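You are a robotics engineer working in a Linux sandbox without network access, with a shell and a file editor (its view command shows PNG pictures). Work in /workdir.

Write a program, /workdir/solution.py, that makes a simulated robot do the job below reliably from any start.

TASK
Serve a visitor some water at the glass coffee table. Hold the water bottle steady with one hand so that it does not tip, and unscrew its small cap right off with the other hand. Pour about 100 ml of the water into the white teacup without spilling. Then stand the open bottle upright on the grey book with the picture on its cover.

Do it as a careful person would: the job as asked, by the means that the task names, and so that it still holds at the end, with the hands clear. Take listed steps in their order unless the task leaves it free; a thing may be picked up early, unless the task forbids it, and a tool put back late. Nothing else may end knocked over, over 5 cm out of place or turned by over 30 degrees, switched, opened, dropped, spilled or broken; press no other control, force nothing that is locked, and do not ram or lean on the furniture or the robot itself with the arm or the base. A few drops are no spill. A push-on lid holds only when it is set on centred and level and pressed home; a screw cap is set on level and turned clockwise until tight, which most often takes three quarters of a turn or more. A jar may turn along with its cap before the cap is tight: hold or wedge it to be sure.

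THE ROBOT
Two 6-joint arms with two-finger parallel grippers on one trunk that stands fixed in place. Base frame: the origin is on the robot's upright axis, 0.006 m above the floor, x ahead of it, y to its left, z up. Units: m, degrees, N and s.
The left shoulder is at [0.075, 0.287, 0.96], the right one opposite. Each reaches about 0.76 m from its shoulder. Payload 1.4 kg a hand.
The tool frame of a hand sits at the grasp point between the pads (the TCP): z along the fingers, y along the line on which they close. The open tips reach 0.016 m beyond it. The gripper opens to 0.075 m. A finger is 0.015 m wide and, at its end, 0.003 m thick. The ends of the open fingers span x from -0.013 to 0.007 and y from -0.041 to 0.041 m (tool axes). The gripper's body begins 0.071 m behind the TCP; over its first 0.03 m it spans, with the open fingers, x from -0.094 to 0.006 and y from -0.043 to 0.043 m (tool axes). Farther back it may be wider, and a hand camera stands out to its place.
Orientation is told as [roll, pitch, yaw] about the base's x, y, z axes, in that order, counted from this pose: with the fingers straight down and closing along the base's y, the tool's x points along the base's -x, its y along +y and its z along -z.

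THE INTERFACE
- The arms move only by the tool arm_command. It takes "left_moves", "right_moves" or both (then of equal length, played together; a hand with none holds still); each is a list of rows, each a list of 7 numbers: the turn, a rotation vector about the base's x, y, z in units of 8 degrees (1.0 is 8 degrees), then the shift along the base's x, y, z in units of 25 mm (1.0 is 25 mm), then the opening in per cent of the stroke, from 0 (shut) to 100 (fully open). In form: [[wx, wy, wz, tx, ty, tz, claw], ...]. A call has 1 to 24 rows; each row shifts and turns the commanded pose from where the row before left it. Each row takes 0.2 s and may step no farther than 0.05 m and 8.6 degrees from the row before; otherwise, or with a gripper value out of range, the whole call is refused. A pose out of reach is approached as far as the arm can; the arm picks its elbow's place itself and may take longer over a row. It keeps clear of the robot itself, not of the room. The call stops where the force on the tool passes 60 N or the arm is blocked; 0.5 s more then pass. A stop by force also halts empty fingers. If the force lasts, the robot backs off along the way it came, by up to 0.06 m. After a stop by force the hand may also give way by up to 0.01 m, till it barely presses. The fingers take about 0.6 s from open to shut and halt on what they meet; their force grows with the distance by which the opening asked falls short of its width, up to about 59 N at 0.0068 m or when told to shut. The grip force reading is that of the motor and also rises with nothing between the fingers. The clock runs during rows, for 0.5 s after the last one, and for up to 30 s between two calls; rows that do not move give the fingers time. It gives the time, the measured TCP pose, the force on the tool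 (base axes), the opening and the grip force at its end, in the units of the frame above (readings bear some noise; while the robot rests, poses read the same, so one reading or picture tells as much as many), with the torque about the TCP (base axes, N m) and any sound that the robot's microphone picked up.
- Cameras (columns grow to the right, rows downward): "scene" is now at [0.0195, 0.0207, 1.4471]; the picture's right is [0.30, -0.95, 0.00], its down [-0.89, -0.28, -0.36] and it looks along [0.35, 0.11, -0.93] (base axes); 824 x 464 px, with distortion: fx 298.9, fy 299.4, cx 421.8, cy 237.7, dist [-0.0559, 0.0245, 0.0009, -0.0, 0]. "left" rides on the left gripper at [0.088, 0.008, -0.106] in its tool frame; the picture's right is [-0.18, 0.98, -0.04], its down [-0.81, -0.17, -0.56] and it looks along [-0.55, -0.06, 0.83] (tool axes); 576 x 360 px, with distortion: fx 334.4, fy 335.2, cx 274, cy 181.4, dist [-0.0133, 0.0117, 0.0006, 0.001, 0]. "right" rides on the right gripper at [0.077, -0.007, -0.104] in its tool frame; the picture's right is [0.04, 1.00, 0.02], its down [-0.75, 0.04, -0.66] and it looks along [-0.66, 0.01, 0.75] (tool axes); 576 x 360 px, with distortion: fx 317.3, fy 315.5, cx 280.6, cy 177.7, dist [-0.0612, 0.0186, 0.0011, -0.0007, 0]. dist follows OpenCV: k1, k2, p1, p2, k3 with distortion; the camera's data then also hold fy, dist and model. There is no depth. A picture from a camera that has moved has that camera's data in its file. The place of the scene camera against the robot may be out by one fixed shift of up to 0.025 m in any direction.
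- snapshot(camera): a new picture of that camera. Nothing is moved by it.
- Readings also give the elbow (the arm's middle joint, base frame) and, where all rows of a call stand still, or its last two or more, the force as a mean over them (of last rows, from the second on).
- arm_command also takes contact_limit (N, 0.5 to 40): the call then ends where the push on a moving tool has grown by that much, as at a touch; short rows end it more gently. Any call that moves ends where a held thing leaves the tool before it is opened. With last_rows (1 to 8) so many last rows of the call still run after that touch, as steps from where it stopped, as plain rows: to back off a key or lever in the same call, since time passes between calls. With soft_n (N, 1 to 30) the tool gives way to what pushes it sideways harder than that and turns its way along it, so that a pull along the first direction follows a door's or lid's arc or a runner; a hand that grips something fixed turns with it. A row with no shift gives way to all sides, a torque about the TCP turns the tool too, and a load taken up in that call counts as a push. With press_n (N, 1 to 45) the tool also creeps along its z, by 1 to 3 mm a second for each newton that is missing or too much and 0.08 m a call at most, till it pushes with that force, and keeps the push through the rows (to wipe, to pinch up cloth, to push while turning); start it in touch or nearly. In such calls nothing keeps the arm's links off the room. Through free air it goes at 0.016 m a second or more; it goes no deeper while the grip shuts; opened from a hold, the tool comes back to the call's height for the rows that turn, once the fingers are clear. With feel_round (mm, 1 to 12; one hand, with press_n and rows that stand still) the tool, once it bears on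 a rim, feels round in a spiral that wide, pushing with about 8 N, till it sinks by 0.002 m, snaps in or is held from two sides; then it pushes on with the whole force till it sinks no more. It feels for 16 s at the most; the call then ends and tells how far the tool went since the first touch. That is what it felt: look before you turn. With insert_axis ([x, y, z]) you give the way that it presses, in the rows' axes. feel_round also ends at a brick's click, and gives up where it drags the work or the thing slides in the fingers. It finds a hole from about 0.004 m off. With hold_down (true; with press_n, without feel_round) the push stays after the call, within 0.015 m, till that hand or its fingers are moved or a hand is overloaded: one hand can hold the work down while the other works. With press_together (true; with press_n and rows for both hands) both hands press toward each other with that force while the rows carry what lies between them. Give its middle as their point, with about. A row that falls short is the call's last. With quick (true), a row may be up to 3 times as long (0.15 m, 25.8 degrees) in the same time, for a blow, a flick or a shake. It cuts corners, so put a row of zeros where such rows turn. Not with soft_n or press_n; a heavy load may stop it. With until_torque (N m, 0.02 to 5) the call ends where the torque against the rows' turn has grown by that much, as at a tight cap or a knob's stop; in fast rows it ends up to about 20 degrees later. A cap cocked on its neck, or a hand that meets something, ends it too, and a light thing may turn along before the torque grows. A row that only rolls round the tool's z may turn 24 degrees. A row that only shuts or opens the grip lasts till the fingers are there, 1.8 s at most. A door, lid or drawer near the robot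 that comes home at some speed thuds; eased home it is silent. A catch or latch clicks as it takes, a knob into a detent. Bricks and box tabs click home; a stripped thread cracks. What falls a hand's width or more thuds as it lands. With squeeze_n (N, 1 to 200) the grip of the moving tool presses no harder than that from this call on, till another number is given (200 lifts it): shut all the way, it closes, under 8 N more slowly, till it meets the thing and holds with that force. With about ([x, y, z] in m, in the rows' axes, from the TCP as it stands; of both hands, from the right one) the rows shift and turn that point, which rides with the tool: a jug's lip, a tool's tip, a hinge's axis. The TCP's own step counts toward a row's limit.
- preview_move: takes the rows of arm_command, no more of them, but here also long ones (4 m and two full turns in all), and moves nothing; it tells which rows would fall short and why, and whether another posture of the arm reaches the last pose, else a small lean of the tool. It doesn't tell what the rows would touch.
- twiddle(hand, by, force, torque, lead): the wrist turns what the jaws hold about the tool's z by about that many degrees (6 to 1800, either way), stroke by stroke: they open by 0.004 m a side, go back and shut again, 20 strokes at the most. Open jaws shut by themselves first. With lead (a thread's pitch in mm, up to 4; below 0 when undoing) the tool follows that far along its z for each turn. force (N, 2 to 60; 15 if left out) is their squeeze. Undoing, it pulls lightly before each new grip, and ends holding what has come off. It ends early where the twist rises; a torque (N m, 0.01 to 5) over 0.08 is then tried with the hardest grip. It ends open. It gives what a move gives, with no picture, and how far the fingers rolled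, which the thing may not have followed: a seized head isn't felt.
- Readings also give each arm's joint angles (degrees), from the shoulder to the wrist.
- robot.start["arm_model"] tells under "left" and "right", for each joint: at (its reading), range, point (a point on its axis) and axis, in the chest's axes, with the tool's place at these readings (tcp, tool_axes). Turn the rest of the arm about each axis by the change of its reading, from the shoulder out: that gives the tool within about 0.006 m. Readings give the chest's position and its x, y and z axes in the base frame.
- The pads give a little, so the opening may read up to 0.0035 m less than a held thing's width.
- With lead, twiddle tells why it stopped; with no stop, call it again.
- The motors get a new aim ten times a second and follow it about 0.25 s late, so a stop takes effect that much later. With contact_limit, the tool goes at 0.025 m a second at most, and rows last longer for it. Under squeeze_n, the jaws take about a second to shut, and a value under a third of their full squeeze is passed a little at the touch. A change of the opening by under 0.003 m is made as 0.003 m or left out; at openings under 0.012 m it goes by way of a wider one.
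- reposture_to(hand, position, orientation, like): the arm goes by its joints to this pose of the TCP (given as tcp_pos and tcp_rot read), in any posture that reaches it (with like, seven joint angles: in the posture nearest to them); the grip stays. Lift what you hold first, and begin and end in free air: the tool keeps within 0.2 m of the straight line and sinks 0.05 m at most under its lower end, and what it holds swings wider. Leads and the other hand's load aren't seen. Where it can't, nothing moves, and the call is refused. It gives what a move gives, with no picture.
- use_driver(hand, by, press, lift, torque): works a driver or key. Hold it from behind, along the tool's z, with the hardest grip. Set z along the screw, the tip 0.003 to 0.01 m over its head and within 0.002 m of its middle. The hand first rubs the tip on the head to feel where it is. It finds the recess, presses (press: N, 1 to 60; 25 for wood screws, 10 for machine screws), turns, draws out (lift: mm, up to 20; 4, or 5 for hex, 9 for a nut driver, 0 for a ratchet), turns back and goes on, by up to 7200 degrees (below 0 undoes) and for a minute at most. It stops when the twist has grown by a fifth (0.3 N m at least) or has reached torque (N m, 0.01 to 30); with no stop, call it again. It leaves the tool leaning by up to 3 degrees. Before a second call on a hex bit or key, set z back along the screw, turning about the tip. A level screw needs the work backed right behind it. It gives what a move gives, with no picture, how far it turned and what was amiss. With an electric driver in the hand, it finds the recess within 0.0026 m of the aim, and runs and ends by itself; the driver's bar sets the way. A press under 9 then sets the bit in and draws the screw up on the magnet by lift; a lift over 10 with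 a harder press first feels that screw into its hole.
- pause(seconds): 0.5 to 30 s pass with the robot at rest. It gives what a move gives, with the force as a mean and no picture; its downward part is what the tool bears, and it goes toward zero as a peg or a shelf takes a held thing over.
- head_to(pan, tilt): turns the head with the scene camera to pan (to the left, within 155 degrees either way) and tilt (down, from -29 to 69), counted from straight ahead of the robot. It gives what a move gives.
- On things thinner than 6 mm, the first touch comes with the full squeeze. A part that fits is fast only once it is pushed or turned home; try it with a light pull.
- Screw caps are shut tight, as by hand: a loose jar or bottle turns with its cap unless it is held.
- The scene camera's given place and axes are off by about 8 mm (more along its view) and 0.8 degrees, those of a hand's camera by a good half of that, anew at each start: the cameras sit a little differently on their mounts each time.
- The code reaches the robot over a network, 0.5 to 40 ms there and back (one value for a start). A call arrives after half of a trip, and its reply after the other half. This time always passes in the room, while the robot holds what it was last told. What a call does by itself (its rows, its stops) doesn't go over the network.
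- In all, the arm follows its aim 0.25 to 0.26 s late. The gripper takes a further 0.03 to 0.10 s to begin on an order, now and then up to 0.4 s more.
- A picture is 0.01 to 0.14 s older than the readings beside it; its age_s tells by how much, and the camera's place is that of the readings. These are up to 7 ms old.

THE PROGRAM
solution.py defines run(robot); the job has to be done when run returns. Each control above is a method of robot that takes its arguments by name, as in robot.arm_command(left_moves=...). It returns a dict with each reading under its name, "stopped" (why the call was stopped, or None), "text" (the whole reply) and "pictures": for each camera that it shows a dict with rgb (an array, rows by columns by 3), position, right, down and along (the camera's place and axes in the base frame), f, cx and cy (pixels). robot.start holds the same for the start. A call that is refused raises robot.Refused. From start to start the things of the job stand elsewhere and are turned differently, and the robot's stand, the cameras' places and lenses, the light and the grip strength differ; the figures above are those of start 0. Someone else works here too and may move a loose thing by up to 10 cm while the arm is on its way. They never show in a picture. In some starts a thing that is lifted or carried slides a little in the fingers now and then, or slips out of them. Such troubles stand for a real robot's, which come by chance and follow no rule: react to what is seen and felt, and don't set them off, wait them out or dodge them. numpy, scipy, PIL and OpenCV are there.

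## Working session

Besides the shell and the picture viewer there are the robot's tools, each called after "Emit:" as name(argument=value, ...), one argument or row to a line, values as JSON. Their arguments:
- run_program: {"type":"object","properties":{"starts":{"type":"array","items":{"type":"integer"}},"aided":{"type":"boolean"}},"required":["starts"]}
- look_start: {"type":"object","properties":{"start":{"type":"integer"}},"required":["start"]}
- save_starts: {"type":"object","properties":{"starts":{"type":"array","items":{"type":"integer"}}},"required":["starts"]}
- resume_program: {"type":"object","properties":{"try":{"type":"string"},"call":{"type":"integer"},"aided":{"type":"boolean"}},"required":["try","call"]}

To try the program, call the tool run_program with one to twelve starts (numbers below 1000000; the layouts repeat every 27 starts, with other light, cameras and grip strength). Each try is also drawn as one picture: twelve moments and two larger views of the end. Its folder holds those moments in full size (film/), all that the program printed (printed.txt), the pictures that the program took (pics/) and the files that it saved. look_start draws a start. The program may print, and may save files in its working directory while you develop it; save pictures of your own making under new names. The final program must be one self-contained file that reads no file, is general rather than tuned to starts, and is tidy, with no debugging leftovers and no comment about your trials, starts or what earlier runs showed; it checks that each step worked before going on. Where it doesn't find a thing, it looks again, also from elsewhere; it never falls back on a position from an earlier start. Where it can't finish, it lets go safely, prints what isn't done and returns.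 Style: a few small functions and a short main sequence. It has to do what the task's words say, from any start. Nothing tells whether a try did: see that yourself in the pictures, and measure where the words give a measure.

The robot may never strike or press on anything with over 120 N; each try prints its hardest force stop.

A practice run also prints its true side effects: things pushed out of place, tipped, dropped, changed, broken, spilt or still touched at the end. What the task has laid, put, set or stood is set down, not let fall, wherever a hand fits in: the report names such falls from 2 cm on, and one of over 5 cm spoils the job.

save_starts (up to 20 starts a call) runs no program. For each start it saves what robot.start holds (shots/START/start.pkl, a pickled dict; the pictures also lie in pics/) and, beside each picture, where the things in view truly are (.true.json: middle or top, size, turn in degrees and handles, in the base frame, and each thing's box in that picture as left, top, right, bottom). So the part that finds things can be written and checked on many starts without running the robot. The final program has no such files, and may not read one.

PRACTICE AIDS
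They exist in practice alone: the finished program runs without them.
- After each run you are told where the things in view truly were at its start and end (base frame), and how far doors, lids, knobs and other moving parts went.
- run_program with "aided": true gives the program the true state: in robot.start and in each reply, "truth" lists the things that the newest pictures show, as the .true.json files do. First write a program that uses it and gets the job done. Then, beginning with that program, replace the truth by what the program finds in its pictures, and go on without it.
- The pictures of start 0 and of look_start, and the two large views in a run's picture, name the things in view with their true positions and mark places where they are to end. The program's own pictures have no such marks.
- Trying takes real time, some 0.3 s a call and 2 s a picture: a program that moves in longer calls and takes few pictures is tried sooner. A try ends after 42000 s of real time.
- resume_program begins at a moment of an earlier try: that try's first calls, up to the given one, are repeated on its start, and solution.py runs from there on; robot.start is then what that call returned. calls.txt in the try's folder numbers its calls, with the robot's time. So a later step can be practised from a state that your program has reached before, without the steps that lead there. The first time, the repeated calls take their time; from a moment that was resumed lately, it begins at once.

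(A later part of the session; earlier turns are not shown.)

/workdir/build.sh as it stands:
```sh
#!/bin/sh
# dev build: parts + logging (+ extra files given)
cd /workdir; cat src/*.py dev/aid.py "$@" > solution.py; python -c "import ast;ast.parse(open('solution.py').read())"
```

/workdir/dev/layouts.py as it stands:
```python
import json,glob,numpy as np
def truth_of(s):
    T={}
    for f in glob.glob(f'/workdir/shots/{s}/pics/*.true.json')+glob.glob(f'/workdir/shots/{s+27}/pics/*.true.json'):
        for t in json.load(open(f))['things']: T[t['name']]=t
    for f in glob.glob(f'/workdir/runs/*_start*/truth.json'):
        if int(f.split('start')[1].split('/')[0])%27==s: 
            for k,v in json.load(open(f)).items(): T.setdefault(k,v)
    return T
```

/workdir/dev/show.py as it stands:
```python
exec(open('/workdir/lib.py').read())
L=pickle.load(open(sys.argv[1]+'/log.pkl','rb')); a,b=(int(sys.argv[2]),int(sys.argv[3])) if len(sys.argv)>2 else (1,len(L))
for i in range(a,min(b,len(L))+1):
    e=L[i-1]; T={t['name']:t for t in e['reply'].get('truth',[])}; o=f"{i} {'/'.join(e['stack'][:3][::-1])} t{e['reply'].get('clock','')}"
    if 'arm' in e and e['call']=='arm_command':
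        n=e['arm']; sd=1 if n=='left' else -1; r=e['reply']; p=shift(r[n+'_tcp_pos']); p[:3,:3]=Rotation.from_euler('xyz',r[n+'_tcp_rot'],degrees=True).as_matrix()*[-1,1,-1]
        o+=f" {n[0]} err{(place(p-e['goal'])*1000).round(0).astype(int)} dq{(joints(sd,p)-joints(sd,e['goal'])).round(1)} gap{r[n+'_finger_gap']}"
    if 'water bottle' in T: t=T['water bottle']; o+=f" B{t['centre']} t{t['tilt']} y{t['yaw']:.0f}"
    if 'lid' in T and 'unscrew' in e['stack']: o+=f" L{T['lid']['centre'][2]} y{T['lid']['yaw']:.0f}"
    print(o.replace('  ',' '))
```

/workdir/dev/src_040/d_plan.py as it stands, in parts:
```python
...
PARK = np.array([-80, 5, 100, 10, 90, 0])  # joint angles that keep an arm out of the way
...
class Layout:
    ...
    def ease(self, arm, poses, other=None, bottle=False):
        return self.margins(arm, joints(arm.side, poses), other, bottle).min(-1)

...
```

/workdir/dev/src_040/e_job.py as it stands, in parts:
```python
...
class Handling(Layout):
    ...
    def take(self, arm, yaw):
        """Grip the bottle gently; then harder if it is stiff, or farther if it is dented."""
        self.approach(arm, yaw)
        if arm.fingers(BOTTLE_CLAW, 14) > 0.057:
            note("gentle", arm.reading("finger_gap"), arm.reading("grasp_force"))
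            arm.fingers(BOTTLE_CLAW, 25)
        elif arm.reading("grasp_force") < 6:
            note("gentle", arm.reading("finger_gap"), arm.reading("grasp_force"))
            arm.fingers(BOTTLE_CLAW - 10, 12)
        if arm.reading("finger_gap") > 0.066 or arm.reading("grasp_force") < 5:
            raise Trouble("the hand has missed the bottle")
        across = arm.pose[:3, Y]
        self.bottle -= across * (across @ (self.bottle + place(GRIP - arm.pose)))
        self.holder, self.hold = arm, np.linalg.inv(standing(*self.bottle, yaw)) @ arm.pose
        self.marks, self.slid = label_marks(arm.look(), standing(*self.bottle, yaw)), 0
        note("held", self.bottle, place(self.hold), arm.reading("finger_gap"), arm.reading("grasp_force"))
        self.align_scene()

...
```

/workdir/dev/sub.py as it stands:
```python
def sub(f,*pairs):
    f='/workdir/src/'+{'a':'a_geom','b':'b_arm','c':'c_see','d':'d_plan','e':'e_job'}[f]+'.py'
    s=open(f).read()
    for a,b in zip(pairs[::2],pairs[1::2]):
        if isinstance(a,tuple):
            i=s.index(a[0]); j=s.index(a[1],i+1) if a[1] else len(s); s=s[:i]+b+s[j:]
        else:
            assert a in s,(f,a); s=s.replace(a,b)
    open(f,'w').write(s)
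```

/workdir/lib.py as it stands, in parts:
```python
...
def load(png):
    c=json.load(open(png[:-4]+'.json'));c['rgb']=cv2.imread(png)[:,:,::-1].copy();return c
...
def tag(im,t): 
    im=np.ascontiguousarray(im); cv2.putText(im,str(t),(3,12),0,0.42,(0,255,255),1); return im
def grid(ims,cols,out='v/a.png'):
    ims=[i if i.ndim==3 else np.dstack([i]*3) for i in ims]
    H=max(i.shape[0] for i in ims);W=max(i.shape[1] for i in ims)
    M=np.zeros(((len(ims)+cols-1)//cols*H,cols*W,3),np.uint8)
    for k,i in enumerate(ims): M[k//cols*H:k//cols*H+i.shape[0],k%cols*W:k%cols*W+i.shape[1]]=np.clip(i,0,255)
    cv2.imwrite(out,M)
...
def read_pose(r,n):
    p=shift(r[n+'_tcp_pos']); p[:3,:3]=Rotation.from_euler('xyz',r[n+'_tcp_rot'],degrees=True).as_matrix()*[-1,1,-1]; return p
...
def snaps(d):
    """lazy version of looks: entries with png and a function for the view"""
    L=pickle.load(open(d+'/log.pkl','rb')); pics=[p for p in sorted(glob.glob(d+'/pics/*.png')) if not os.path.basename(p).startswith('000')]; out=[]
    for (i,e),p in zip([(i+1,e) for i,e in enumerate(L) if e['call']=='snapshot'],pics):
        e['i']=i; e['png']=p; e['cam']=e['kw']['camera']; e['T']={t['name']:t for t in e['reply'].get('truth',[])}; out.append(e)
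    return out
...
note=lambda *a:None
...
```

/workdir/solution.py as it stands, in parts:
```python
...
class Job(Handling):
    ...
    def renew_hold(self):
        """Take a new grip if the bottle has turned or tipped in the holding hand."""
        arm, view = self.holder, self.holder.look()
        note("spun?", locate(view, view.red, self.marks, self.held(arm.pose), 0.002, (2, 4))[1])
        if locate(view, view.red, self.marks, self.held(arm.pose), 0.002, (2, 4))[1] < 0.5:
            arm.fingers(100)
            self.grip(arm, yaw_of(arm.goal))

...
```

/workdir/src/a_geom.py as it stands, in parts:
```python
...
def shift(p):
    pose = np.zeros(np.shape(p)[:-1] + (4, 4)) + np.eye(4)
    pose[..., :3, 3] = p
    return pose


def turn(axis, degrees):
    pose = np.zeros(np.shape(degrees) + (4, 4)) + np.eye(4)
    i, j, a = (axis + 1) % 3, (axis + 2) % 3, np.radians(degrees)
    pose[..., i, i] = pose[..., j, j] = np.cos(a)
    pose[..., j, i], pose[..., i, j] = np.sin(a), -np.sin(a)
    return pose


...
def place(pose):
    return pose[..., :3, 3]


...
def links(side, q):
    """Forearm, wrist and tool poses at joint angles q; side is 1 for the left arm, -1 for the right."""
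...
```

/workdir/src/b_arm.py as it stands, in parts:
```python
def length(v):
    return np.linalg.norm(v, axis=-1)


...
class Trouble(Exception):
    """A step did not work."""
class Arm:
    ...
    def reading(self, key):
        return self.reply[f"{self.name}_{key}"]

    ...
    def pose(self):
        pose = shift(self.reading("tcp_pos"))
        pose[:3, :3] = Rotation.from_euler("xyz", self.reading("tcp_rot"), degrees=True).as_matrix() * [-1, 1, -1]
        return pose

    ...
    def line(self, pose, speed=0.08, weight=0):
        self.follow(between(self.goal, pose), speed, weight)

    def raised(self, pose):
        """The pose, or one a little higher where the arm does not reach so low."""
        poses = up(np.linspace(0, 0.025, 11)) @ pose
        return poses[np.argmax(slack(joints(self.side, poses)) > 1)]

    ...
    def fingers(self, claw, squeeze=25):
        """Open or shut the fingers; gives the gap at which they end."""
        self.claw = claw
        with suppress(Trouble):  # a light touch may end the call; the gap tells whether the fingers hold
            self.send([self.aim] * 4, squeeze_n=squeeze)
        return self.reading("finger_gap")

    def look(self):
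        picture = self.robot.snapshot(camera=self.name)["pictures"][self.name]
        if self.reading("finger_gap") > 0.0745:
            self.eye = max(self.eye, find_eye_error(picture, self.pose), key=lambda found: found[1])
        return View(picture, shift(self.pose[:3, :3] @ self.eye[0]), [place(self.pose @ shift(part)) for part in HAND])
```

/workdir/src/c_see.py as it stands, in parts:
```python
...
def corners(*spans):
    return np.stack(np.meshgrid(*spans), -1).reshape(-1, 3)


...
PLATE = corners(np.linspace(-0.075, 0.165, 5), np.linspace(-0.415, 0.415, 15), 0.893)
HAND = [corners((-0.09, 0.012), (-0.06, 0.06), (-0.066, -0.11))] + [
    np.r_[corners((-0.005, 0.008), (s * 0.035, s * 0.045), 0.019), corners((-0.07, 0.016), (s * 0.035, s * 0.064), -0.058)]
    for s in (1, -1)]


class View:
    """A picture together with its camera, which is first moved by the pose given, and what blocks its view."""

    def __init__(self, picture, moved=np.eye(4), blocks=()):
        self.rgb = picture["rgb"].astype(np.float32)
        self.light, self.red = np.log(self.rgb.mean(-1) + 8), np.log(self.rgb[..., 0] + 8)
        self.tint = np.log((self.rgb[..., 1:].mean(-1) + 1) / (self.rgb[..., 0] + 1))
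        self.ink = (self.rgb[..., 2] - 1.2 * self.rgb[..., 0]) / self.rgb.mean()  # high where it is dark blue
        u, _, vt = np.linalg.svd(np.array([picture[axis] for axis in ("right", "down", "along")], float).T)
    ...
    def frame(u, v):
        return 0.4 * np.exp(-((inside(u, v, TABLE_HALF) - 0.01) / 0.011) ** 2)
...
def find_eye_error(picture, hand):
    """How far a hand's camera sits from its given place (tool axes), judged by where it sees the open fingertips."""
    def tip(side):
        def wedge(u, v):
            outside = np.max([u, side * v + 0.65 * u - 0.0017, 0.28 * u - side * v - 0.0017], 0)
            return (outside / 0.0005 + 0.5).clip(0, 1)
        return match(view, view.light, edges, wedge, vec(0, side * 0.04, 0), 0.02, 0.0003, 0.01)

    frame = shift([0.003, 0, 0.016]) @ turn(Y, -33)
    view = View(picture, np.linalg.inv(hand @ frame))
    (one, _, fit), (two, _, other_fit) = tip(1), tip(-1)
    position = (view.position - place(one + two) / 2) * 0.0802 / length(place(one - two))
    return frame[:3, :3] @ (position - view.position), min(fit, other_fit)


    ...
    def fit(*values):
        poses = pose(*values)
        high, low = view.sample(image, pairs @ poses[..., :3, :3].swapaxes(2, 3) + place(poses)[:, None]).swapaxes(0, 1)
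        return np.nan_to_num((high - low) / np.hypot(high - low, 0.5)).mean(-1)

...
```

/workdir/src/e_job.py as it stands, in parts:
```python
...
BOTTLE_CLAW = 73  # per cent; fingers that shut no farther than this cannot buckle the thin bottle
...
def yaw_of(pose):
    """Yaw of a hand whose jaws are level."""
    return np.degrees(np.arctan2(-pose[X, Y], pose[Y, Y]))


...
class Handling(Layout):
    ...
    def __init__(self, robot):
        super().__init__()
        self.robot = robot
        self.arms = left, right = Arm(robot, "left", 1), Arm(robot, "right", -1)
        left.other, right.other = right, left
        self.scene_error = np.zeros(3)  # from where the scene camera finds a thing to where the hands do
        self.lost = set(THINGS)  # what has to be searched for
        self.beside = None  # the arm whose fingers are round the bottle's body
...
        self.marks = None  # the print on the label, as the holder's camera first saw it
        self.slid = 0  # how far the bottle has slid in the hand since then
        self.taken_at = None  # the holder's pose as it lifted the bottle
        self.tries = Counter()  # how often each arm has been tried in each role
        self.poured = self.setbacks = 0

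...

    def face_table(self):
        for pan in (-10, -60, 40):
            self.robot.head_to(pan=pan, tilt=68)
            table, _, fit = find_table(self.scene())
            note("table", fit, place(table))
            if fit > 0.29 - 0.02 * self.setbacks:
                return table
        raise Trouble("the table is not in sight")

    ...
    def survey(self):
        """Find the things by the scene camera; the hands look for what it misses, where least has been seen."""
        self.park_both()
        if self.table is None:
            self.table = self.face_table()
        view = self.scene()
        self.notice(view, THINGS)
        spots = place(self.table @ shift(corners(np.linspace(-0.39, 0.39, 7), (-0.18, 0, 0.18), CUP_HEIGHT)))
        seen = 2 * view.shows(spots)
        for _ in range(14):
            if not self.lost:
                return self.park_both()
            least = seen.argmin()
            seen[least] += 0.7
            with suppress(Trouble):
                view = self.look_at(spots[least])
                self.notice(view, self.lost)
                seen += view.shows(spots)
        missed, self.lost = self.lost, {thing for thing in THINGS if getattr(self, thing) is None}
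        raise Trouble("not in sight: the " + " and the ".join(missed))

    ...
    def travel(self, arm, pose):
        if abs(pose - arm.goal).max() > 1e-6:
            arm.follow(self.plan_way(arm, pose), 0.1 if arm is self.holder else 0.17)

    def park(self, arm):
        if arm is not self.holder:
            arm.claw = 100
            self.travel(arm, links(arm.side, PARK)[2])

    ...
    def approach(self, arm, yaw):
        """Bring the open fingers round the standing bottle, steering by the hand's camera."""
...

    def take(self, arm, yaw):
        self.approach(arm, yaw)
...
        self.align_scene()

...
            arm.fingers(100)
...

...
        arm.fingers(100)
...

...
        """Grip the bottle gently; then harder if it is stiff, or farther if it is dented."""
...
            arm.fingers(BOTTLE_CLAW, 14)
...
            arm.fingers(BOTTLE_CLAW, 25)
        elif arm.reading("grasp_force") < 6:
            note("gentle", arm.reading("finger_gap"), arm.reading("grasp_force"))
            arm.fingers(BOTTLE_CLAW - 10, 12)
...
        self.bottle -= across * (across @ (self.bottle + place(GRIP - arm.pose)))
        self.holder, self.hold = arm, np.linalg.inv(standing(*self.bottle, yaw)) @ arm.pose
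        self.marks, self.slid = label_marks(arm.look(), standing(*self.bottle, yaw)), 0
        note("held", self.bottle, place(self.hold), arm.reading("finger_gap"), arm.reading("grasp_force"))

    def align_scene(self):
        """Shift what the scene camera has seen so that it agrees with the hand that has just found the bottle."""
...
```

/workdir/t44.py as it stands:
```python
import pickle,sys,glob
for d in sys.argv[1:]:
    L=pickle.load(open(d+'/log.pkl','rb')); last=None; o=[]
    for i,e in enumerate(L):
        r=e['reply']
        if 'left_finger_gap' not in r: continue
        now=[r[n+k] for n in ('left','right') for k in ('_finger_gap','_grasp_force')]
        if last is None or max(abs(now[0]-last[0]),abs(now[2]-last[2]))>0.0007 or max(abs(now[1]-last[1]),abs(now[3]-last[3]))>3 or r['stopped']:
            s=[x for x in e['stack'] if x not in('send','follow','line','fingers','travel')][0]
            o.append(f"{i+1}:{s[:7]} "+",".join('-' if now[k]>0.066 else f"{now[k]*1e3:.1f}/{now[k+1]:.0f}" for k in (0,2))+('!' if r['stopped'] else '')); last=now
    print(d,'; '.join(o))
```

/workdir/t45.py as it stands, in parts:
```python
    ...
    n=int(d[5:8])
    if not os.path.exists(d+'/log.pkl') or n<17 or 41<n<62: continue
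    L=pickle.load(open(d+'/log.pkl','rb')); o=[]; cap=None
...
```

```bash
cd /workdir
python - <<'E'
exec(open('dev/sub.py').read())
sub('e',
("    def take(self, arm, yaw):","        across = arm.pose"),
'''    def take(self, arm, yaw):
        self.approach(arm, yaw)
        self.grip(arm)
        self.align_scene()

    def feel_for_ribs(self, arm):
        """Turn the open hand round a soft bottle to where it feels widest, since it buckles between its ribs."""
        def width(pose):
            arm.fingers(100)
            arm.line(pose)
            return arm.fingers(BOTTLE_CLAW, 3)

        turned = shift(self.bottle) @ turn(Z, np.arange(-20, 21, 10)) @ shift(-self.bottle) @ arm.goal
        turned = np.array([arm.raised(pose) for pose in turned])
        poses = max(turned[1:4], turned[:3], turned[2:], key=lambda some: min(self.ease(arm, some, arm.other.goal), 0.4))
        widest = max([*poses, *poses[::-1]], key=width)
        note("ribs", yaw_of(widest) - yaw_of(turned[2]))
        arm.fingers(100)
        arm.line(widest)

    def grip(self, arm):
        """Grip the bottle gently; then harder if it is stiff, or farther if it is dented."""
        self.soft = self.soft or arm.fingers(BOTTLE_CLAW, 14) < 0.0578
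        if self.soft:
            self.feel_for_ribs(arm)
            arm.fingers(BOTTLE_CLAW, 14)
        if arm.reading("finger_gap") > 0.057:
            arm.fingers(BOTTLE_CLAW, 25)
        elif arm.reading("grasp_force") < 6:
            note("gentle", arm.reading("finger_gap"), arm.reading("grasp_force"))
            arm.fingers(BOTTLE_CLAW - 10, 12)
        if arm.reading("finger_gap") > 0.066 or not 5 < arm.reading("grasp_force") < 33:
            raise Trouble("the hand has no proper grip on the bottle")
''',
"        across = arm.pose[:3, Y]\n","        across, yaw = arm.pose[:3, Y], yaw_of(arm.goal)\n",
"self.grip(arm, yaw_of(arm.goal))","self.grip(arm)",
"        self.marks = None  #","        self.soft = False  # whether the bottle gives much in a gentle grip\n        self.marks = None  #")
E
cat > t46.py <<'E'
exec(open('lib.py').read())
R=[]
for d in sorted(glob.glob('runs/062*')+glob.glob('runs/038*')+glob.glob('runs/029*')):
    L=pickle.load(open(d+'/log.pkl','rb')); S=snaps(d)
    for n in ('left','right'):
        o=[]
        for e in S:
            if e['cam']!=n: continue
            gap=([x['reply'][n+'_finger_gap'] for x in L[:e['i']] if 'left_finger_gap' in x['reply']] or [0.075])[-1]
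            if gap>0.0745 and len(o)<9: o.append(find_eye_error(load(e['png']),e['pose']))
        R.append((d[5:],n,o))
pickle.dump(R,open('/tmp/eye.pkl','wb'))
E
python t46.py; python - <<'E'
import pickle,numpy as np
np.set_printoptions(precision=1,suppress=True)
R=pickle.load(open('/tmp/eye.pkl','rb')); M=[]; G=[]
for d,n,o in R:
    E=np.array([x[0] for x in o])*1e3; F=np.array([x[1] for x in o]); m=np.median(E,0); bad=np.linalg.norm(E-m,axis=1)>3.5
    if len(o)>2: M.append(m); G+=list(F[~bad])
    if bad.any() or len(o)<3: print(d,n,len(o),m,[(int(k),E[k].round().tolist(),round(float(F[k]),2)) for k in np.where(bad)[0]])
M=np.array(M); print(M.mean(0),M.std(0),abs(M).max(0),np.linalg.norm(M,axis=1).max(),np.quantile(G,[0,.05,.5,1])*100,len(G))
E
```

```text
029_start11 left 9 [-1.8 -1.   1.4] [(0, [-1.0, -3.0, -2.0], 0.89), (4, [-2.0, -1.0, 5.0], 0.57), (5, [-5.0, 1.0, 12.0], 0.44), (6, [-2.0, -4.0, 7.0], 0.36), (7, [9.0, -0.0, -1.0], 0.5), (8, [-3.0, -1.0, -7.0], 0.55)]
029_start11 right 9 [-7.6 -2.2  4. ] [(4, [-11.0, -4.0, 9.0], 0.51), (5, [-0.0, 2.0, -14.0], 0.58), (6, [0.0, 2.0, -14.0], 0.57)]
029_start13 left 9 [ 2.4  2.6 -3.3] [(5, [11.0, 10.0, -25.0], 0.54), (6, [-7.0, -1.0, 4.0], 0.51), (7, [16.0, 13.0, -30.0], 0.51), (8, [-0.0, 2.0, 8.0], 0.55)]
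029_start13 right 9 [ 2.9  3.2 -1.1] [(1, [22.0, -8.0, -29.0], 0.58), (3, [-18.0, -2.0, 19.0], 0.7), (7, [14.0, 10.0, -28.0], 0.57), (8, [12.0, 10.0, -27.0], 0.57)]
029_start18 left 6 [11.   0.5 -6.7] [(1, [23.0, 15.0, -22.0], 0.4)]
029_start18 right 9 [-3.  -2.1 -1.6] [(3, [-4.0, -0.0, 3.0], 0.65), (8, [-2.0, -4.0, -6.0], 0.66)]
029_start20 left 9 [1.8 1.8 2.7] [(1, [-1.0, 3.0, 15.0], 0.41), (2, [-1.0, 3.0, 13.0], 0.51), (3, [0.0, 2.0, 9.0], 0.52), (5, [9.0, 8.0, -20.0], 0.56), (6, [-3.0, -5.0, 20.0], 0.39), (7, [14.0, 10.0, -26.0], 0.55)]
029_start20 right 9 [-2.4  5.6 -0.8] [(1, [8.0, 1.0, -8.0], 0.65), (7, [0.0, 8.0, -10.0], 0.62), (8, [8.0, 11.0, -22.0], 0.59)]
029_start24 left 6 [ 1.1 -7.4  0.4] [(3, [-1.0, -9.0, 8.0], 0.62)]
029_start24 right 9 [ 1.7  4.1 -0. ] [(8, [6.0, 11.0, -19.0], 0.61)]
029_start26 left 9 [ 2.6 -2.  -1.1] [(1, [-14.0, -1.0, 14.0], 0.35), (2, [-15.0, -15.0, 10.0], 0.44), (3, [4.0, -2.0, -5.0], 0.53), (6, [-12.0, 4.0, 22.0], 0.44), (7, [4.0, 5.0, -13.0], 0.28), (8, [12.0, 7.0, -29.0], 0.46)]
029_start26 right 9 [-1.3 -1.2 -3.2] [(2, [-4.0, -3.0, 4.0], 0.45), (3, [4.0, 1.0, -12.0], 0.5), (7, [4.0, 1.0, -11.0], 0.54), (8, [4.0, 1.0, -11.0], 0.5)]
038_start55 left 9 [-4.8  0.5  7.8] [(2, [-6.0, -1.0, 13.0], 0.72), (5, [-4.0, 2.0, 5.0], 0.6), (6, [-17.0, -1.0, 27.0], 0.28), (7, [17.0, 12.0, -13.0], 0.4)]
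038_start57 left 7 [-0.2 -0.1  8.5] [(0, [3.0, -0.0, -3.0], 0.84), (1, [-4.0, 3.0, 16.0], 0.43), (2, [-18.0, -4.0, 22.0], 0.3), (3, [-6.0, 3.0, 17.0], 0.5), (4, [2.0, -1.0, 2.0], 0.63), (5, [2.0, -0.0, -2.0], 0.83)]
038_start57 right 9 [  6.9  -0.5 -11.6] [(8, [-2.0, 4.0, -2.0], 0.59)]
038_start58 left 9 [-2.1  1.3  1.7] [(1, [-12.0, 4.0, 13.0], 0.22), (5, [15.0, -7.0, -33.0], 0.57), (6, [-3.0, -1.0, -9.0], 0.62), (7, [22.0, -6.0, -19.0], 0.6)]
038_start61 left 7 [ 0.4  2.8 -6.9] [(2, [7.0, 1.0, -16.0], 0.36), (4, [-1.0, 4.0, 2.0], 0.34), (6, [-0.0, 1.0, -2.0], 0.62)]
038_start61 right 9 [ 2.9 -0.6 -3.3] [(1, [6.0, 2.0, -13.0], 0.35), (6, [1.0, 1.0, 1.0], 0.64), (7, [-12.0, -2.0, 1.0], 0.55), (8, [4.0, 3.0, -18.0], 0.47)]
038_start62 left 6 [-8.7  0.8 12.2] [(0, [-7.0, 1.0, 6.0], 0.8), (1, [-12.0, 4.0, 23.0], 0.33), (2, [-11.0, 1.0, 9.0], 0.43), (3, [-9.0, -3.0, 17.0], 0.6), (4, [-9.0, -2.0, 15.0], 0.6), (5, [-7.0, 1.0, 6.0], 0.6)]
038_start62 right 9 [9.5 4.1 0.6] [(0, [11.0, 4.0, -6.0], 0.83), (1, [-2.0, 8.0, 9.0], 0.47), (2, [10.0, 4.0, -4.0], 0.59), (5, [10.0, 5.0, -6.0], 0.82), (7, [11.0, 4.0, -7.0], 0.49)]
038_start64 left 9 [ 0.6 -0.2 -3.1] [(1, [-0.0, 3.0, -20.0], 0.5), (2, [18.0, 7.0, -17.0], 0.5), (3, [-2.0, -0.0, 5.0], 0.54), (6, [2.0, 2.0, 16.0], 0.27), (8, [-2.0, 1.0, 7.0], 0.49)]
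038_start64 right 9 [ 0.1 -1.5  3.7] [(1, [-1.0, -1.0, -2.0], 0.38), (7, [-3.0, -3.0, 13.0], 0.61), (8, [-2.0, -3.0, 12.0], 0.59)]
038_start66 left 9 [-2.   3.7  1.3] [(0, [-2.0, 5.0, -2.0], 0.87), (1, [-4.0, 2.0, -6.0], 0.45), (2, [17.0, -5.0, -34.0], 0.54), (3, [-3.0, 2.0, 6.0], 0.56), (6, [-1.0, 9.0, -16.0], 0.52)]
038_start66 right 9 [-3.2 -0.  -3.9] [(1, [6.0, -6.0, -16.0], 0.66), (4, [-0.0, 2.0, -17.0], 0.5), (5, [-3.0, 1.0, -15.0], 0.56), (6, [-3.0, 1.0, -15.0], 0.54)]
038_start68 left 9 [ 1.2  1.7 -7.8] [(5, [3.0, 0.0, -12.0], 0.52), (6, [2.0, 0.0, -12.0], 0.54)]
038_start68 right 7 [-3.8  2.1  0.3] [(1, [-7.0, 5.0, 14.0], 0.59), (6, [-5.0, 3.0, 6.0], 0.46)]
038_start70 left 6 [-2.5 -0.5  3.6] [(1, [12.0, -4.0, -18.0], 0.36), (3, [-4.0, -1.0, 10.0], 0.54), (5, [-5.0, 2.0, 8.0], 0.63)]
038_start70 right 9 [-0.3  0.7  1.3] [(6, [-2.0, 3.0, -10.0], 0.36)]
038_start73 left 9 [-5.4  1.1  4.2] [(1, [-12.0, 2.0, -2.0], 0.44), (2, [22.0, -7.0, -38.0], 0.48), (3, [-9.0, 1.0, 18.0], 0.43), (6, [-8.0, -3.0, 16.0], 0.46), (8, [-3.0, 5.0, -7.0], 0.51)]
038_start73 right 9 [-10.4   1.9   3.7] [(8, [-11.0, 4.0, -6.0], 0.4)]
038_start76 right 9 [-1.9 -1.9 -2.3] [(7, [-14.0, -4.0, 4.0], 0.5)]
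038_start79 left 6 [-2.1  2.2  0.7] [(1, [-9.0, 12.0, -6.0], 0.4), (2, [7.0, 10.0, -22.0], 0.61), (3, [-5.0, 3.0, 10.0], 0.57)]
038_start79 right 9 [-1.2 -3.2  1.1] [(2, [14.0, 4.0, -27.0], 0.57), (5, [0.0, -4.0, -3.0], 0.66)]
062_start135 left 7 [-3.4 -1.2  1.3] [(2, [-4.0, -4.0, 7.0], 0.49), (3, [-3.0, -0.0, -3.0], 0.47), (6, [-11.0, -1.0, 27.0], 0.39)]
062_start136 left 9 [-0.8 -5.4  2.1] [(6, [-15.0, -9.0, 22.0], 0.34), (7, [30.0, 6.0, -28.0], 0.53)]
062_start136 right 9 [-0.3 -1.2 -2.7] [(5, [16.0, 3.0, -21.0], 0.63), (6, [16.0, 3.0, -21.0], 0.63)]
062_start137 left 6 [-6.  -4.9 -0.2] [(1, [-3.0, -5.0, 2.0], 0.31), (2, [20.0, 6.0, -20.0], 0.46), (3, [-8.0, -5.0, 9.0], 0.46), (4, [-7.0, -6.0, 4.0], 0.54)]
062_start141 left 9 [-5.1 -1.1  9.6] [(0, [-19.0, 1.0, 15.0], 0.57), (1, [-8.0, 1.0, 19.0], 0.3), (5, [-7.0, 0.0, 15.0], 0.47)]
062_start141 right 1 [-0.9 -2.2  8. ] []
062_start142 left 9 [ 2.8 -0.7  2.3] [(1, [-1.0, -3.0, 19.0], 0.35), (5, [3.0, -5.0, -18.0], 0.5), (6, [5.0, -5.0, -18.0], 0.46), (7, [5.0, -5.0, -18.0], 0.47)]
062_start143 left 6 [-1.6 -8.5  5.2] [(2, [-7.0, -5.0, 17.0], 0.53)]
062_start143 right 9 [-0.6  2.8  3.9] [(1, [-2.0, 5.0, 13.0], 0.48), (2, [-2.0, 4.0, 8.0], 0.64), (6, [14.0, 7.0, -10.0], 0.54)]
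062_start144 left 9 [-1.1 -3.   2. ] [(2, [-19.0, 2.0, 19.0], 0.51), (3, [2.0, -3.0, 5.0], 0.6), (7, [16.0, 1.0, 4.0], 0.55)]
062_start144 right 9 [-2.9 -0.8  1.7] [(2, [-4.0, 1.0, 8.0], 0.68)]
062_start149 left 9 [-2.8  2.1 -3.3] [(7, [-7.0, 2.0, -2.0], 0.6), (8, [-6.0, 4.0, 2.0], 0.58)]
062_start149 right 9 [-0.3  1.5 -5.1] [(2, [-2.0, 3.0, 3.0], 0.61), (3, [-2.0, -1.0, 2.0], 0.46), (4, [-2.0, -1.0, 2.0], 0.55), (5, [3.0, -2.0, -18.0], 0.73)]
062_start152 right 9 [-5.6  1.8 10.3] [(5, [11.0, -6.0, -4.0], 0.56), (6, [-9.0, -1.0, 23.0], 0.43), (8, [-9.0, -0.0, 21.0], 0.5)]
062_start157 left 9 [ 8.7 -0.4  6.6] [(6, [-4.0, 6.0, 10.0], 0.38), (7, [-7.0, 9.0, 12.0], 0.5), (8, [-7.0, 8.0, 9.0], 0.5)]
062_start157 right 9 [-2.5 -3.4 -1.2] [(7, [-5.0, -5.0, 7.0], 0.54)]
062_start158 left 6 [ 5.   1.5 -1.9] [(3, [2.0, 2.0, 8.0], 0.53), (4, [-13.0, 5.0, 15.0], 0.49)]
062_start158 right 8 [-2.7  2.  -2.4] [(2, [-10.0, -2.0, -1.0], 0.62)]
062_start160 left 9 [ 3.6 -4.   1.4] [(1, [-6.0, 2.0, 9.0], 0.38), (2, [-3.0, -10.0, 16.0], 0.61), (5, [-3.0, -10.0, 15.0], 0.55), (8, [5.0, -3.0, -3.0], 0.63)]
062_start160 right 9 [-7.5  4.6  9.5] [(1, [-7.0, 3.0, 5.0], 0.62), (2, [-15.0, 4.0, 7.0], 0.63)]
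[-0.6 -0.1  0.5] [4.3 2.8 4.7] [11.   8.5 12.2] 14.986614125926721 [40.4 54.4 83.  99.5] 329
```

```bash
cd /workdir && python - <<'E'
import pickle,numpy as np
R=pickle.load(open('/tmp/eye.pkl','rb'))
sc=lambda x: x[1]-(np.linalg.norm(x[0])/0.06)**2
print(np.sort([round(sc(o[0]),2) for d,n,o in R])[:24])
# disagreement with the best picture, by score
D=[(sc(x),np.linalg.norm(x[0]-max(o,key=sc)[0])*1e3) for d,n,o in R for x in o if x is not max(o,key=sc) and sc(max(o,key=sc))>0.8]
D=np.array(D)
for lo in np.arange(0.55,0.95,0.05):
    g=D[(D[:,0]>=lo)&(D[:,0]<lo+0.05),1]; print(round(lo,2),len(g),np.quantile(g,[.5,.9,1]).round(1))
E
python - <<'E'
exec(open('/workdir/dev/sub.py').read())
sub('c',
'''    return frame[:3, :3] @ (position - view.position), min(fit, other_fit)''',
'''    error = frame[:3, :3] @ (position - view.position)
    return error, min(fit, other_fit) - (length(error) / 0.06) ** 2''',
'''"""How far a hand's camera sits from its given place (tool axes), judged by where it sees the open fingertips."""''',
'''"""How far a hand's camera sits from its given place (tool axes), judged by the open fingertips, and the fit."""''',
("HAND = [","class View"),
'''HAND = [corners((-0.09, 0.012), (-0.06, 0.06), (-0.066, -0.11))] + [
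    np.r_[corners((-0.005, 0.008), (0.035, 0.045), 0.019), corners((-0.07, 0.016), (0.035, 0.064), -0.058)] * [1, s, 1]
    for s in (1, -1)]


''')
sub('e',
"    def face_table(self):",
'''    def check_eye(self, arm):
        """Point the hand here and there until its camera has seen the dark fingertips against something light."""
        for swing, wrist in [(30, 55), (70, 55), (70, -50), (0, -50), (50, 40)]:
            note("eye", arm.name, arm.eye[1], arm.eye[0])
            if arm.eye[1] > 0.76:
                break
            self.travel(arm, links(arm.side, PARK + [swing, 0, 0, wrist, 0, 0])[2])
            arm.look()
        self.park(arm)

    def face_table(self):''',
'''            self.table = self.face_table()
''','''            self.table = self.face_table()
            for arm in self.arms:
                self.check_eye(arm)
''')
E
./final.sh; ./build.sh; python - <<'E'
exec(open('/workdir/lib.py').read())
for sw,w in [(0,0),(30, 55), (70, 55), (70, -50), (0, -50), (50, 40)]: print(place(links(1,PARK+[sw,0,0,w,0,0])[2]))
E
```

```text
[0.41 0.62 0.63 0.66 0.69 0.7  0.71 0.78 0.78 0.79 0.79 0.8  0.8  0.8
 0.8  0.81 0.81 0.81 0.82 0.82 0.82 0.83 0.83 0.84]
0.55 29 [ 2.7 10.  16.4]
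0.6 30 [ 3.4  7.7 13.8]
0.65 19 [1.5 4.7 6.5]
0.7 27 [ 1.1  3.5 12. ]
0.75 19 [1.1 2.  3.1]
0.8 48 [0.7 1.4 2.1]
0.85 49 [0.7 1.1 1.7]
0.9 32 [0.6 1.2 1.6]
unused []
undefined set()
long plan_way 27
long pour 31
1414 lines; over 120: [988]
[]
[0.1458 0.7869 1.0761]
[0.2487 0.5249 0.9733]
[0.3491 0.351  0.9733]
[0.5835 0.3923 1.2792]
[0.1523 0.8235 1.2792]
[0.3691 0.4784 0.9812]
```

```bash
cd /workdir && python - <<'E'
exec(open('/workdir/dev/sub.py').read())
sub('e',
("        turned = shift(self.bottle) @ turn(Z, np.arange(-20","        widest ="),
'''        fan = shift(self.bottle) @ turn(Z, np.arange(-20, 21, 10)) @ shift(-self.bottle) @ arm.goal
        fan = np.array([arm.raised(pose) for pose in fan])
        poses = max(fan[1:4], fan[:3], fan[2:], key=lambda some: min(self.ease(arm, some, arm.other.goal), 0.4))
''',"yaw_of(turned[2])","yaw_of(fan[2])")
E
./final.sh; ./build.sh
```

```text
unused []
undefined set()
long plan_way 27
long pour 31
1414 lines; over 120: []
[]
```

Emit:
run_program(
  starts=[137,117,11,3,141,114],
  aided=true,
)

```text
start 137: the program ran to its end; ended at 872 s after 732 calls; force stops 0; side effects: water bottle tipped; spilled 209 ml or g; water bottle was dropped, not set down; something was spilt; picture: runs/069_start137/film.png
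truly, at the start (base frame, m): water bottle middle [0.286, -0.32, 0.512], turned -156.0 degrees; teacup middle [0.353, 0.0, 0.437], turned 111.0 degrees; lid middle [0.286, -0.32, 0.616], turned -156.0 degrees
truly, at the end (base frame, m): water bottle middle [0.679, 0.302, 0.033], turned -48.0 degrees; teacup middle [0.353, 0.0, 0.437], turned 111.0 degrees
truly, parts that move: black photo book cover turns from 0 (shut) to 175 (open) degrees: -0 at the start, -0 to -0 on the way, -0 at the end; grey design book cover turns from 0 (shut) to 175 (open) degrees: -0 at the start, -0 to -0 on the way, -0 at the end
Trouble while opening the bottle: there is no way to reach the cap
Trouble while standing the bottle on the book: the left arm was stopped: stopped in row 10 (left hand): the held thing left the tool; the commanded pose is now the measured one
Trouble while clearing away: the left arm cannot reach that far
Trouble while standing the bottle on the book: the top of the bottle is not where it was
Trouble while standing the bottle on the book: not in sight: the bottle
Trouble while standing the bottle on the book: the top of the bottle is not where it was
Trouble while standing the bottle on the book: not in sight: the bottle
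Trouble while standing the bottle on the book: the top of the bottle is not where it was
Trouble while standing the bottle on the book: not in sight: the bottle
The cup holds about 96 ml. Not done: standing the bottle on the book

start 117: the program ran to its end; ended at 450 s after 466 calls; force stops 0; side effects: none; picture: runs/069_start117/film.png
truly, at the start (base frame, m): water bottle middle [0.331, -0.068, 0.513], turned -72.0 degrees; teacup middle [0.403, 0.06, 0.438], turned 172.0 degrees; grey design book middle [0.547, -0.454, 0.457], turned -102.0 degrees; lid middle [0.331, -0.068, 0.617], turned -72.0 degrees; grey design book cover middle [0.549, -0.454, 0.467], turned to -0.0 degrees (shut 0.0, open 175.0)
truly, at the end (base frame, m): water bottle middle [0.54, -0.462, 0.575], turned 112.0 degrees; teacup middle [0.403, 0.06, 0.438], turned 172.0 degrees; grey design book middle [0.547, -0.454, 0.457], turned -102.0 degrees
truly, parts that move: grey design book cover turns from 0 (shut) to 175 (open) degrees: -0 at the start, -0 to -0 on the way, -0 at the end; black photo book cover turns from 0 (shut) to 175 (open) degrees: -0 at the start, -0 to -0 on the way, -0 at the end
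The cup holds about 106 ml. All done.

start 11: the program ran to its end; ended at 584 s after 585 calls; force stops 0; side effects: none; picture: runs/069_start11/film.png
truly, at the start (base frame, m): water bottle middle [0.504, 0.102, 0.51], turned 70.0 degrees; teacup middle [0.448, 0.375, 0.435], turned 60.0 degrees; grey design book middle [0.545, -0.194, 0.456], turned 75.0 degrees; lid middle [0.504, 0.102, 0.614], turned 70.0 degrees; grey design book cover middle [0.543, -0.194, 0.467], turned to -0.0 degrees (shut 0.0, open 175.0); black photo book cover middle [0.552, -0.185, 0.442], turned to -0.0 degrees (shut 0.0, open 175.0); black photo book middle [0.551, -0.184, 0.424], turned -106.0 degrees
truly, at the end (base frame, m): water bottle middle [0.553, -0.197, 0.575], turned -71.0 degrees; teacup middle [0.448, 0.375, 0.435], turned 60.0 degrees; grey design book middle [0.545, -0.194, 0.456], turned 75.0 degrees
truly, parts that move: grey design book cover turns from 0 (shut) to 175 (open) degrees: -0 at the start, -0 to -0 on the way, -0 at the end; black photo book cover turns from 0 (shut) to 175 (open) degrees: -0 at the start, -0 to -0 on the way, -0 at the end
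The cup holds about 98 ml. All done.

start 3: the program ran to its end; ended at 511 s after 516 calls; force stops 0; side effects: none; picture: runs/069_start3/film.png
truly, at the start (base frame, m): water bottle middle [0.595, 0.195, 0.524], turned -115.0 degrees; teacup middle [0.483, 0.408, 0.449], turned 130.0 degrees; grey design book middle [0.612, -0.087, 0.468], turned 30.0 degrees; lid middle [0.595, 0.195, 0.628], turned -115.0 degrees
truly, at the end (base frame, m): water bottle middle [0.629, -0.096, 0.586], turned -56.0 degrees; teacup middle [0.483, 0.408, 0.449], turned 130.0 degrees; grey design book middle [0.612, -0.087, 0.468], turned 30.0 degrees
truly, parts that move: grey design book cover turns from 0 (shut) to 175 (open) degrees: -0 at the start, -0 to -0 on the way, -0 at the end; black photo book cover turns from 0 (shut) to 175 (open) degrees: -0 at the start, -0 to -0 on the way, -0 at the end
The cup holds about 94 ml. All done.

start 141: the program ran to its end; ended at 430 s after 432 calls; force stops 0; side effects: none; picture: runs/069_start141/film.png
truly, at the start (base frame, m): water bottle middle [0.592, 0.211, 0.51], turned 51.0 degrees; teacup middle [0.356, 0.413, 0.434], turned 108.0 degrees; grey design book middle [0.591, -0.026, 0.459], turned 105.0 degrees; lid middle [0.592, 0.211, 0.613], turned 51.0 degrees; grey design book cover middle [0.589, -0.027, 0.47], turned to -0.0 degrees (shut 0.0, open 175.0); black photo book cover middle [0.603, -0.038, 0.445], turned to -0.0 degrees (shut 0.0, open 175.0); black photo book middle [0.601, -0.039, 0.425], turned -68.0 degrees
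truly, at the end (base frame, m): water bottle middle [0.587, -0.032, 0.578], turned 73.0 degrees; teacup middle [0.356, 0.413, 0.434], turned 108.0 degrees; grey design book middle [0.591, -0.026, 0.459], turned 105.0 degrees
truly, parts that move: grey design book cover turns from 0 (shut) to 175 (open) degrees: -0 at the start, -0 to -0 on the way, -0 at the end; black photo book cover turns from 0 (shut) to 175 (open) degrees: -0 at the start, -0 to -0 on the way, -0 at the end
The cup holds about 98 ml. All done.

start 114: the program ran to its end; ended at 425 s after 444 calls; force stops 0; side effects: none; picture: runs/069_start114/film.png
truly, at the start (base frame, m): water bottle middle [0.592, 0.211, 0.51], turned 51.0 degrees; teacup middle [0.356, 0.413, 0.434], turned 108.0 degrees; grey design book middle [0.591, -0.026, 0.459], turned 105.0 degrees; lid middle [0.592, 0.211, 0.613], turned 51.0 degrees; grey design book cover middle [0.589, -0.027, 0.47], turned to -0.0 degrees (shut 0.0, open 175.0)
truly, at the end (base frame, m): water bottle middle [0.581, -0.025, 0.578], turned 40.0 degrees; teacup middle [0.356, 0.413, 0.434], turned 108.0 degrees; grey design book middle [0.591, -0.026, 0.459], turned 105.0 degrees
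truly, parts that move: grey design book cover turns from 0 (shut) to 175 (open) degrees: -0 at the start, -0 to -0 on the way, -0 at the end; black photo book cover turns from 0 (shut) to 175 (open) degrees: -0 at the start, -0 to -0 on the way, -0 at the end
The cup holds about 99 ml. All done.
```

```bash
cd /workdir; sed -i 's/or 41<n<62: continue/or n<int(sys.argv[1]): continue/; s/o\[:4\]/o/' t45.py && python t45.py 69 | sed 's/_start/_/; s/ s64//g; s/[lr]73,3://g; s/73,//g' | sed -E 's/ ([0-9.]+)\/[0-9]+\(y([0-9]+)\)/ \1@\2/g'; python t44.py runs/069_start137 | tr ';' '\n' | grep -v "width\|feel" | tail -22 | tr '\n' ';'; echo; grep -v "fit\|water\|tilt\|aim \|book\|look there\|open bottle" runs/069_start137/notes.txt | cut -c1-130 | awk '$1<640' | tail -48
```

```text
069_11 0.0304 l14:55.7/10(y46) l14:58.5/8(y35) l25:56.3/15(y35) l14:57.0/13(y39) r14:57.2/10(y60) r25:55.9/14(y60)
069_114 0.0308 l14:59.2/13(y78) l25:57.8/20(y78) l14:59.6/9(y73) l25:57.6/20(y73)
069_117 0.0308 r14:55.9/10(y13) r14:57.0/11(y4) r14:57.0/11(y3)
069_137 0.0304 l14:55.6/10(y144) l14:56.8/9(y157) l14:56.4/11(y148)
069_141 0.0302 l14:58.8/12(y107) l25:57.3/21(y107)
069_3 0.0301 l14:57.6/9(y144) l14:57.9/11(y156) l25:56.3/18(y156) r14:58.9/9(y97) r25:56.0/16(y97)
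 23:reach_f -,-; 32:pinch_c -,30.4/29; 65:leave_c -,-; 69:park -,-; 89:grip 55.6/10,-; 117:grip 56.8/9,-; 121:let_go -,-; 140:reach_f -,-; 155:pinch_c 30.0/28,-; 184:leave_c -,-; 188:park -,-; 239:grip 56.4/11,-; 248:reach_f 56.4/10,-; 269:pinch_c 56.4/11,30.8/29; 276:unscrew 56.4/10,-; 287:pinch_c 56.4/10,30.8/16; 294:unscrew 56.4/10,-; 303:pinch_c 56.4/11,30.4/16; 340:shed_ca 56.4/10,-; 345:park 56.4/10,-; 524:set_dow 55.6/0,-!; 527:let_go -,-;
10 table 0.4074 [ 0.2   -0.418  0.41 ]
10 eye left 0.8417 [-0.006  -0.0051 -0.0031]
10 eye right 0.8715 [-0.005   0.0009  0.0032]
16 plan reach the bottle with both hands 0.0927 [  0.2608  -0.0909 -90.7673 -91.6045  93.7394]
16 plan reach the bottle 0.0416 [ 48.1888  79.5496 110.5415]
25 scene error [-0.0027  0.0032 -0.0041]
25 plan reach the bottle with both hands 0.0502 [  0.2655  -0.0891 -88.8566 -88.9132  93.1709]
71 plan reach the bottle with both hands 0.0761 [   0.2626   -0.0853 -174.3063  -90.3346   47.1836]
101 !! None ['the left forearm leant on something, up to 4 N']
113 ribs -10.0
118 held [ 0.2626 -0.0962  0.4049] [ 0.0002 -0.      0.0696] 0.0568 8.9
119 scene error [ 0.0045 -0.0059 -0.001 ]
119 plan reach the cap -0.5242 [   0.2626   -0.0962   76.6702 -100.3346   54.5676]
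119 TROUBLE opening the bottle there is no way to reach the cap
120 hold 0.77 [0.5] [0.5]
133 plan reach the bottle with both hands 0.0302 [  0.2731  -0.0829 -90.8092 -90.5682  10.1185]
133 plan reach the bottle 1.0624 [  55.1865 -146.0925 -145.4322]
142 scene error [0.     0.     0.0054]
142 plan reach the bottle with both hands 0.1128 [  0.2641  -0.094  -90.5518 -89.9669  33.0973]
190 plan reach the bottle with both hands 0.1598 [  0.2616  -0.0947 -77.7161 -90.5668  45.3172]
235 ribs 0.0
240 held [ 0.264  -0.0892  0.4056] [-0.0028  0.      0.0683] 0.0564 10.7
241 scene error [-0.0019  0.0008 -0.0046]
241 plan reach the cap 0.0838 [   0.264    -0.0892 -107.5037  -90.5668   47.5841]
271 stroke 0.0304 [ 0.0052 -0.0019 -0.0067] [-0.0007  0.0026 -0.0036]
273 pull 0.0013 0.0564
277 spun? 0.8331
289 stroke 0.0308 [ 0.0063 -0.0028 -0.0052] [-0.      0.0032 -0.0022]
291 pull 0.001 0.0564
295 spun? 0.8212
305 stroke 0.0304 [ 0.0058 -0.0064 -0.0028] [ 0.0028  0.0023 -0.0008]
307 pull 0.015 0.0564
309 pull 0.029 0.0564
311 plan lay the cap down 1.0855 [  0.3679  -0.4153 -37.6534   0.    ]
339 cap down [ 0.0031  0.0008 -0.0034]
348 plan pour into the cup 1.038 [-136.1283   24.4345  124.9105   50.0978    0.3498   -0.8543]
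353 hold 0.82 [0.4] [1.5]
358 hold 0.74 [1.5] [1.5]
366 cup moved [-0.001  -0.0053  0.    ]
368 plan look from the side 1.0503 [44.7166 49.6925  0.2914  8.4   ]
382 aimed [ 0.0048  0.0024 -0.0046]
485 calm 86.3642
513 calm 95.9452
522 hold 0.64 [2.8] [1.5]
522 plan pass the bottle from hand to hand 0.1352 [  0.2602  -0.084  -89.9278 106.3647]
524 !! stopped in row 10 (left hand): the held thing left the tool; the commanded pose is now the measured one ['heard: thud, thud
534 plan take the bottle 0.784 [69.2028]
599 plan take the bottle 0.7801 [69.1348]
```

```bash
cd /workdir && python dev/show.py runs/069_start137 513 527 | cut -c1-190; python - <<'E'
exec(open('/workdir/lib.py').read())
d='runs/069_start137'
L=pickle.load(open(d+'/log.pkl','rb'))
e=L[523]; print(len(e['kw']['left_moves']), np.array(e['kw']['left_moves'])[:12].round(2)); print(e['reply']['text'][:330]); print(e['reply']['text'][-300:]); print(place(e['pose']))
for i in (240,353,358,382,440,485,513,522):
    e=L[i-1]; T={t['name']:t for t in e['reply'].get('truth',[])}; r=[x['reply'] for x in L[:i] if 'left_tcp_pos' in x['reply']][-1]; p=read_pose(r,'left')
    if 'water bottle' in T: t=T['water bottle']; print(i,(place(np.linalg.inv(p)@shift(t['centre']))*1e3).round(),t['tilt'],r['left_finger_gap'],r['left_grasp_force'])
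ims=[tag(cv2.imread(e['png']),e['i']) for e in snaps(d) if e['cam']=='left' and e['i'] in (240,358,522)]
grid(ims,3)
E
```

```text
513 pour/look t B[0.428, 0.064, 0.517] t61 y-166
514 line/follow/send t B[0.428, 0.064, 0.517] t61 y-166
515 line/follow/send t532.0 l err[-2 0 -5] dq[ 0.1 0.9 -2.1 3.1 0.1 -0.8] gap0.056 B[0.428, 0.064, 0.517] t61 y-166
516 line/follow/send t B[0.428, 0.064, 0.517] t61 y-166
517 line/follow/send t534.1 l err[-4 1 -6] dq[ 0.1 1.3 -2.1 3.3 -0. -1.8] gap0.056 B[0.406, 0.047, 0.589] t40 y-157
518 travel/follow/send t B[0.406, 0.047, 0.589] t40 y-157
519 travel/follow/send t539.4 r err[ 219  96 -113] dq[ 29.1 12.3 -0.7  6.  -3.1 -25.8] gap0.0752 B[0.407, 0.047, 0.59] t40 y-157
520 travel/follow/send t B[0.407, 0.047, 0.59] t40 y-157
521 travel/follow/send t541.7 r err[ 2 1 -2] dq[ 0.3 0.  0.3 -0.3 0.1 0.2] gap0.0752 B[0.407, 0.047, 0.59] t40 y-157
522 pour/check_hold/look t B[0.407, 0.047, 0.59] t40 y-157
523 travel/follow/send t B[0.407, 0.047, 0.59] t40 y-157
524 travel/follow/send t547.7 l err[232 41 183] dq[-18.8 -38.3 -13.3 81.2  0.7 -61.1] gap0.0556 B[0.698, 0.279, 0.034] t90 y-49
525 travel/follow/send t B[0.698, 0.28, 0.034] t90 y-49
526 travel/follow/send t548.8 r err[ 1 0 -1] dq[ 0.1 -0.  0.2 -0.1 0.2 0.1] gap0.0752 B[0.679, 0.302, 0.033] t90 y-48
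527 let_go/fingers/send t550.8 l err[0 0 0] dq[ 0. -0.  0.  0.1 0.1 0.1] gap0.0748 B[0.679, 0.302, 0.033] t90 y-48
24 [[-0.08 -0.11 -0.01  0.26 -0.3   0.27 73.  ]
 [-0.11 -0.1   0.04  0.28 -0.34  0.42 73.  ]
 [-0.16 -0.13  0.06  0.35 -0.49  0.62 73.  ]
 [-0.17 -0.13  0.06  0.32 -0.49  0.64 73.  ]
 [-0.17 -0.11  0.05  0.27 -0.48  0.65 73.  ]
 [-0.17 -0.1   0.05  0.23 -0.48  0.66 73.  ]
 [-0.18 -0.09  0.05  0.2  -0.47  0.67 73.  ]
 [-0.18 -0.08  0.04  0.16 -0.47  0.68 73.  ]
 [-0.19 -0.07  0.04  0.13 -0.47  0.69 73.  ]
 [-0.2  -0.06  0.04  0.09 -0.47  0.69 73.  ]
 [-0.2  -0.06  0.03  0.06 -0.47  0.7  73.  ]
 [-0.21 -0.04  0.03  0.02 -0.47  0.7  73.  ]]
clock: 547.7
left_tcp_pos: [0.492, -0.0401, 0.7072]
left_tcp_rot: [31.1, -37.0, -131.9]
left_contact_force: [-0.5, 0.5, 0.8]
left_torque: [-0.01, 0.06, 0.0]
left_finger_gap: 0.0556
left_grasp_force: 0.2
left_joint angles: [31.4, 61.3, 0.0, 86.8, 0.7, 53.1, -79.2]
left_elbow: [0.2752, 0.169, 1.0872]
right_tcp_pos: [0.1487, -0.786
turn about the tool's z of: [30.0, -200.0]
chest position: [0.0001, -0.0001, 0.9599]
chest axes: [[1.0, 0.0, 0.0], [0.0, 1.0, 0.0], [0.0, 0.0, 1.0]]
head pan, tilt: [-10.0, 67.9]
heard: thud, thud
stopped in row 10 (left hand): the held thing left the tool; the commanded pose is now the measured one
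[0.424  0.0666 0.5657]
240 [-37.   2. -11.] 0 0.0564 10.7
353 [-36.  -0. -10.] 2 0.0564 10.6
358 [-35.  -1.  -9.] 39 0.0564 10.4
382 [-33.   1. -13.] 61 0.0564 10.7
440 [-34.   2. -14.] 76 0.0564 10.7
485 [-35.   1. -12.] 62 0.0564 10.7
513 [-36.   1. -10.] 61 0.056 9.2
522 [-35.  -1.  -7.] 40 0.056 9.8
```

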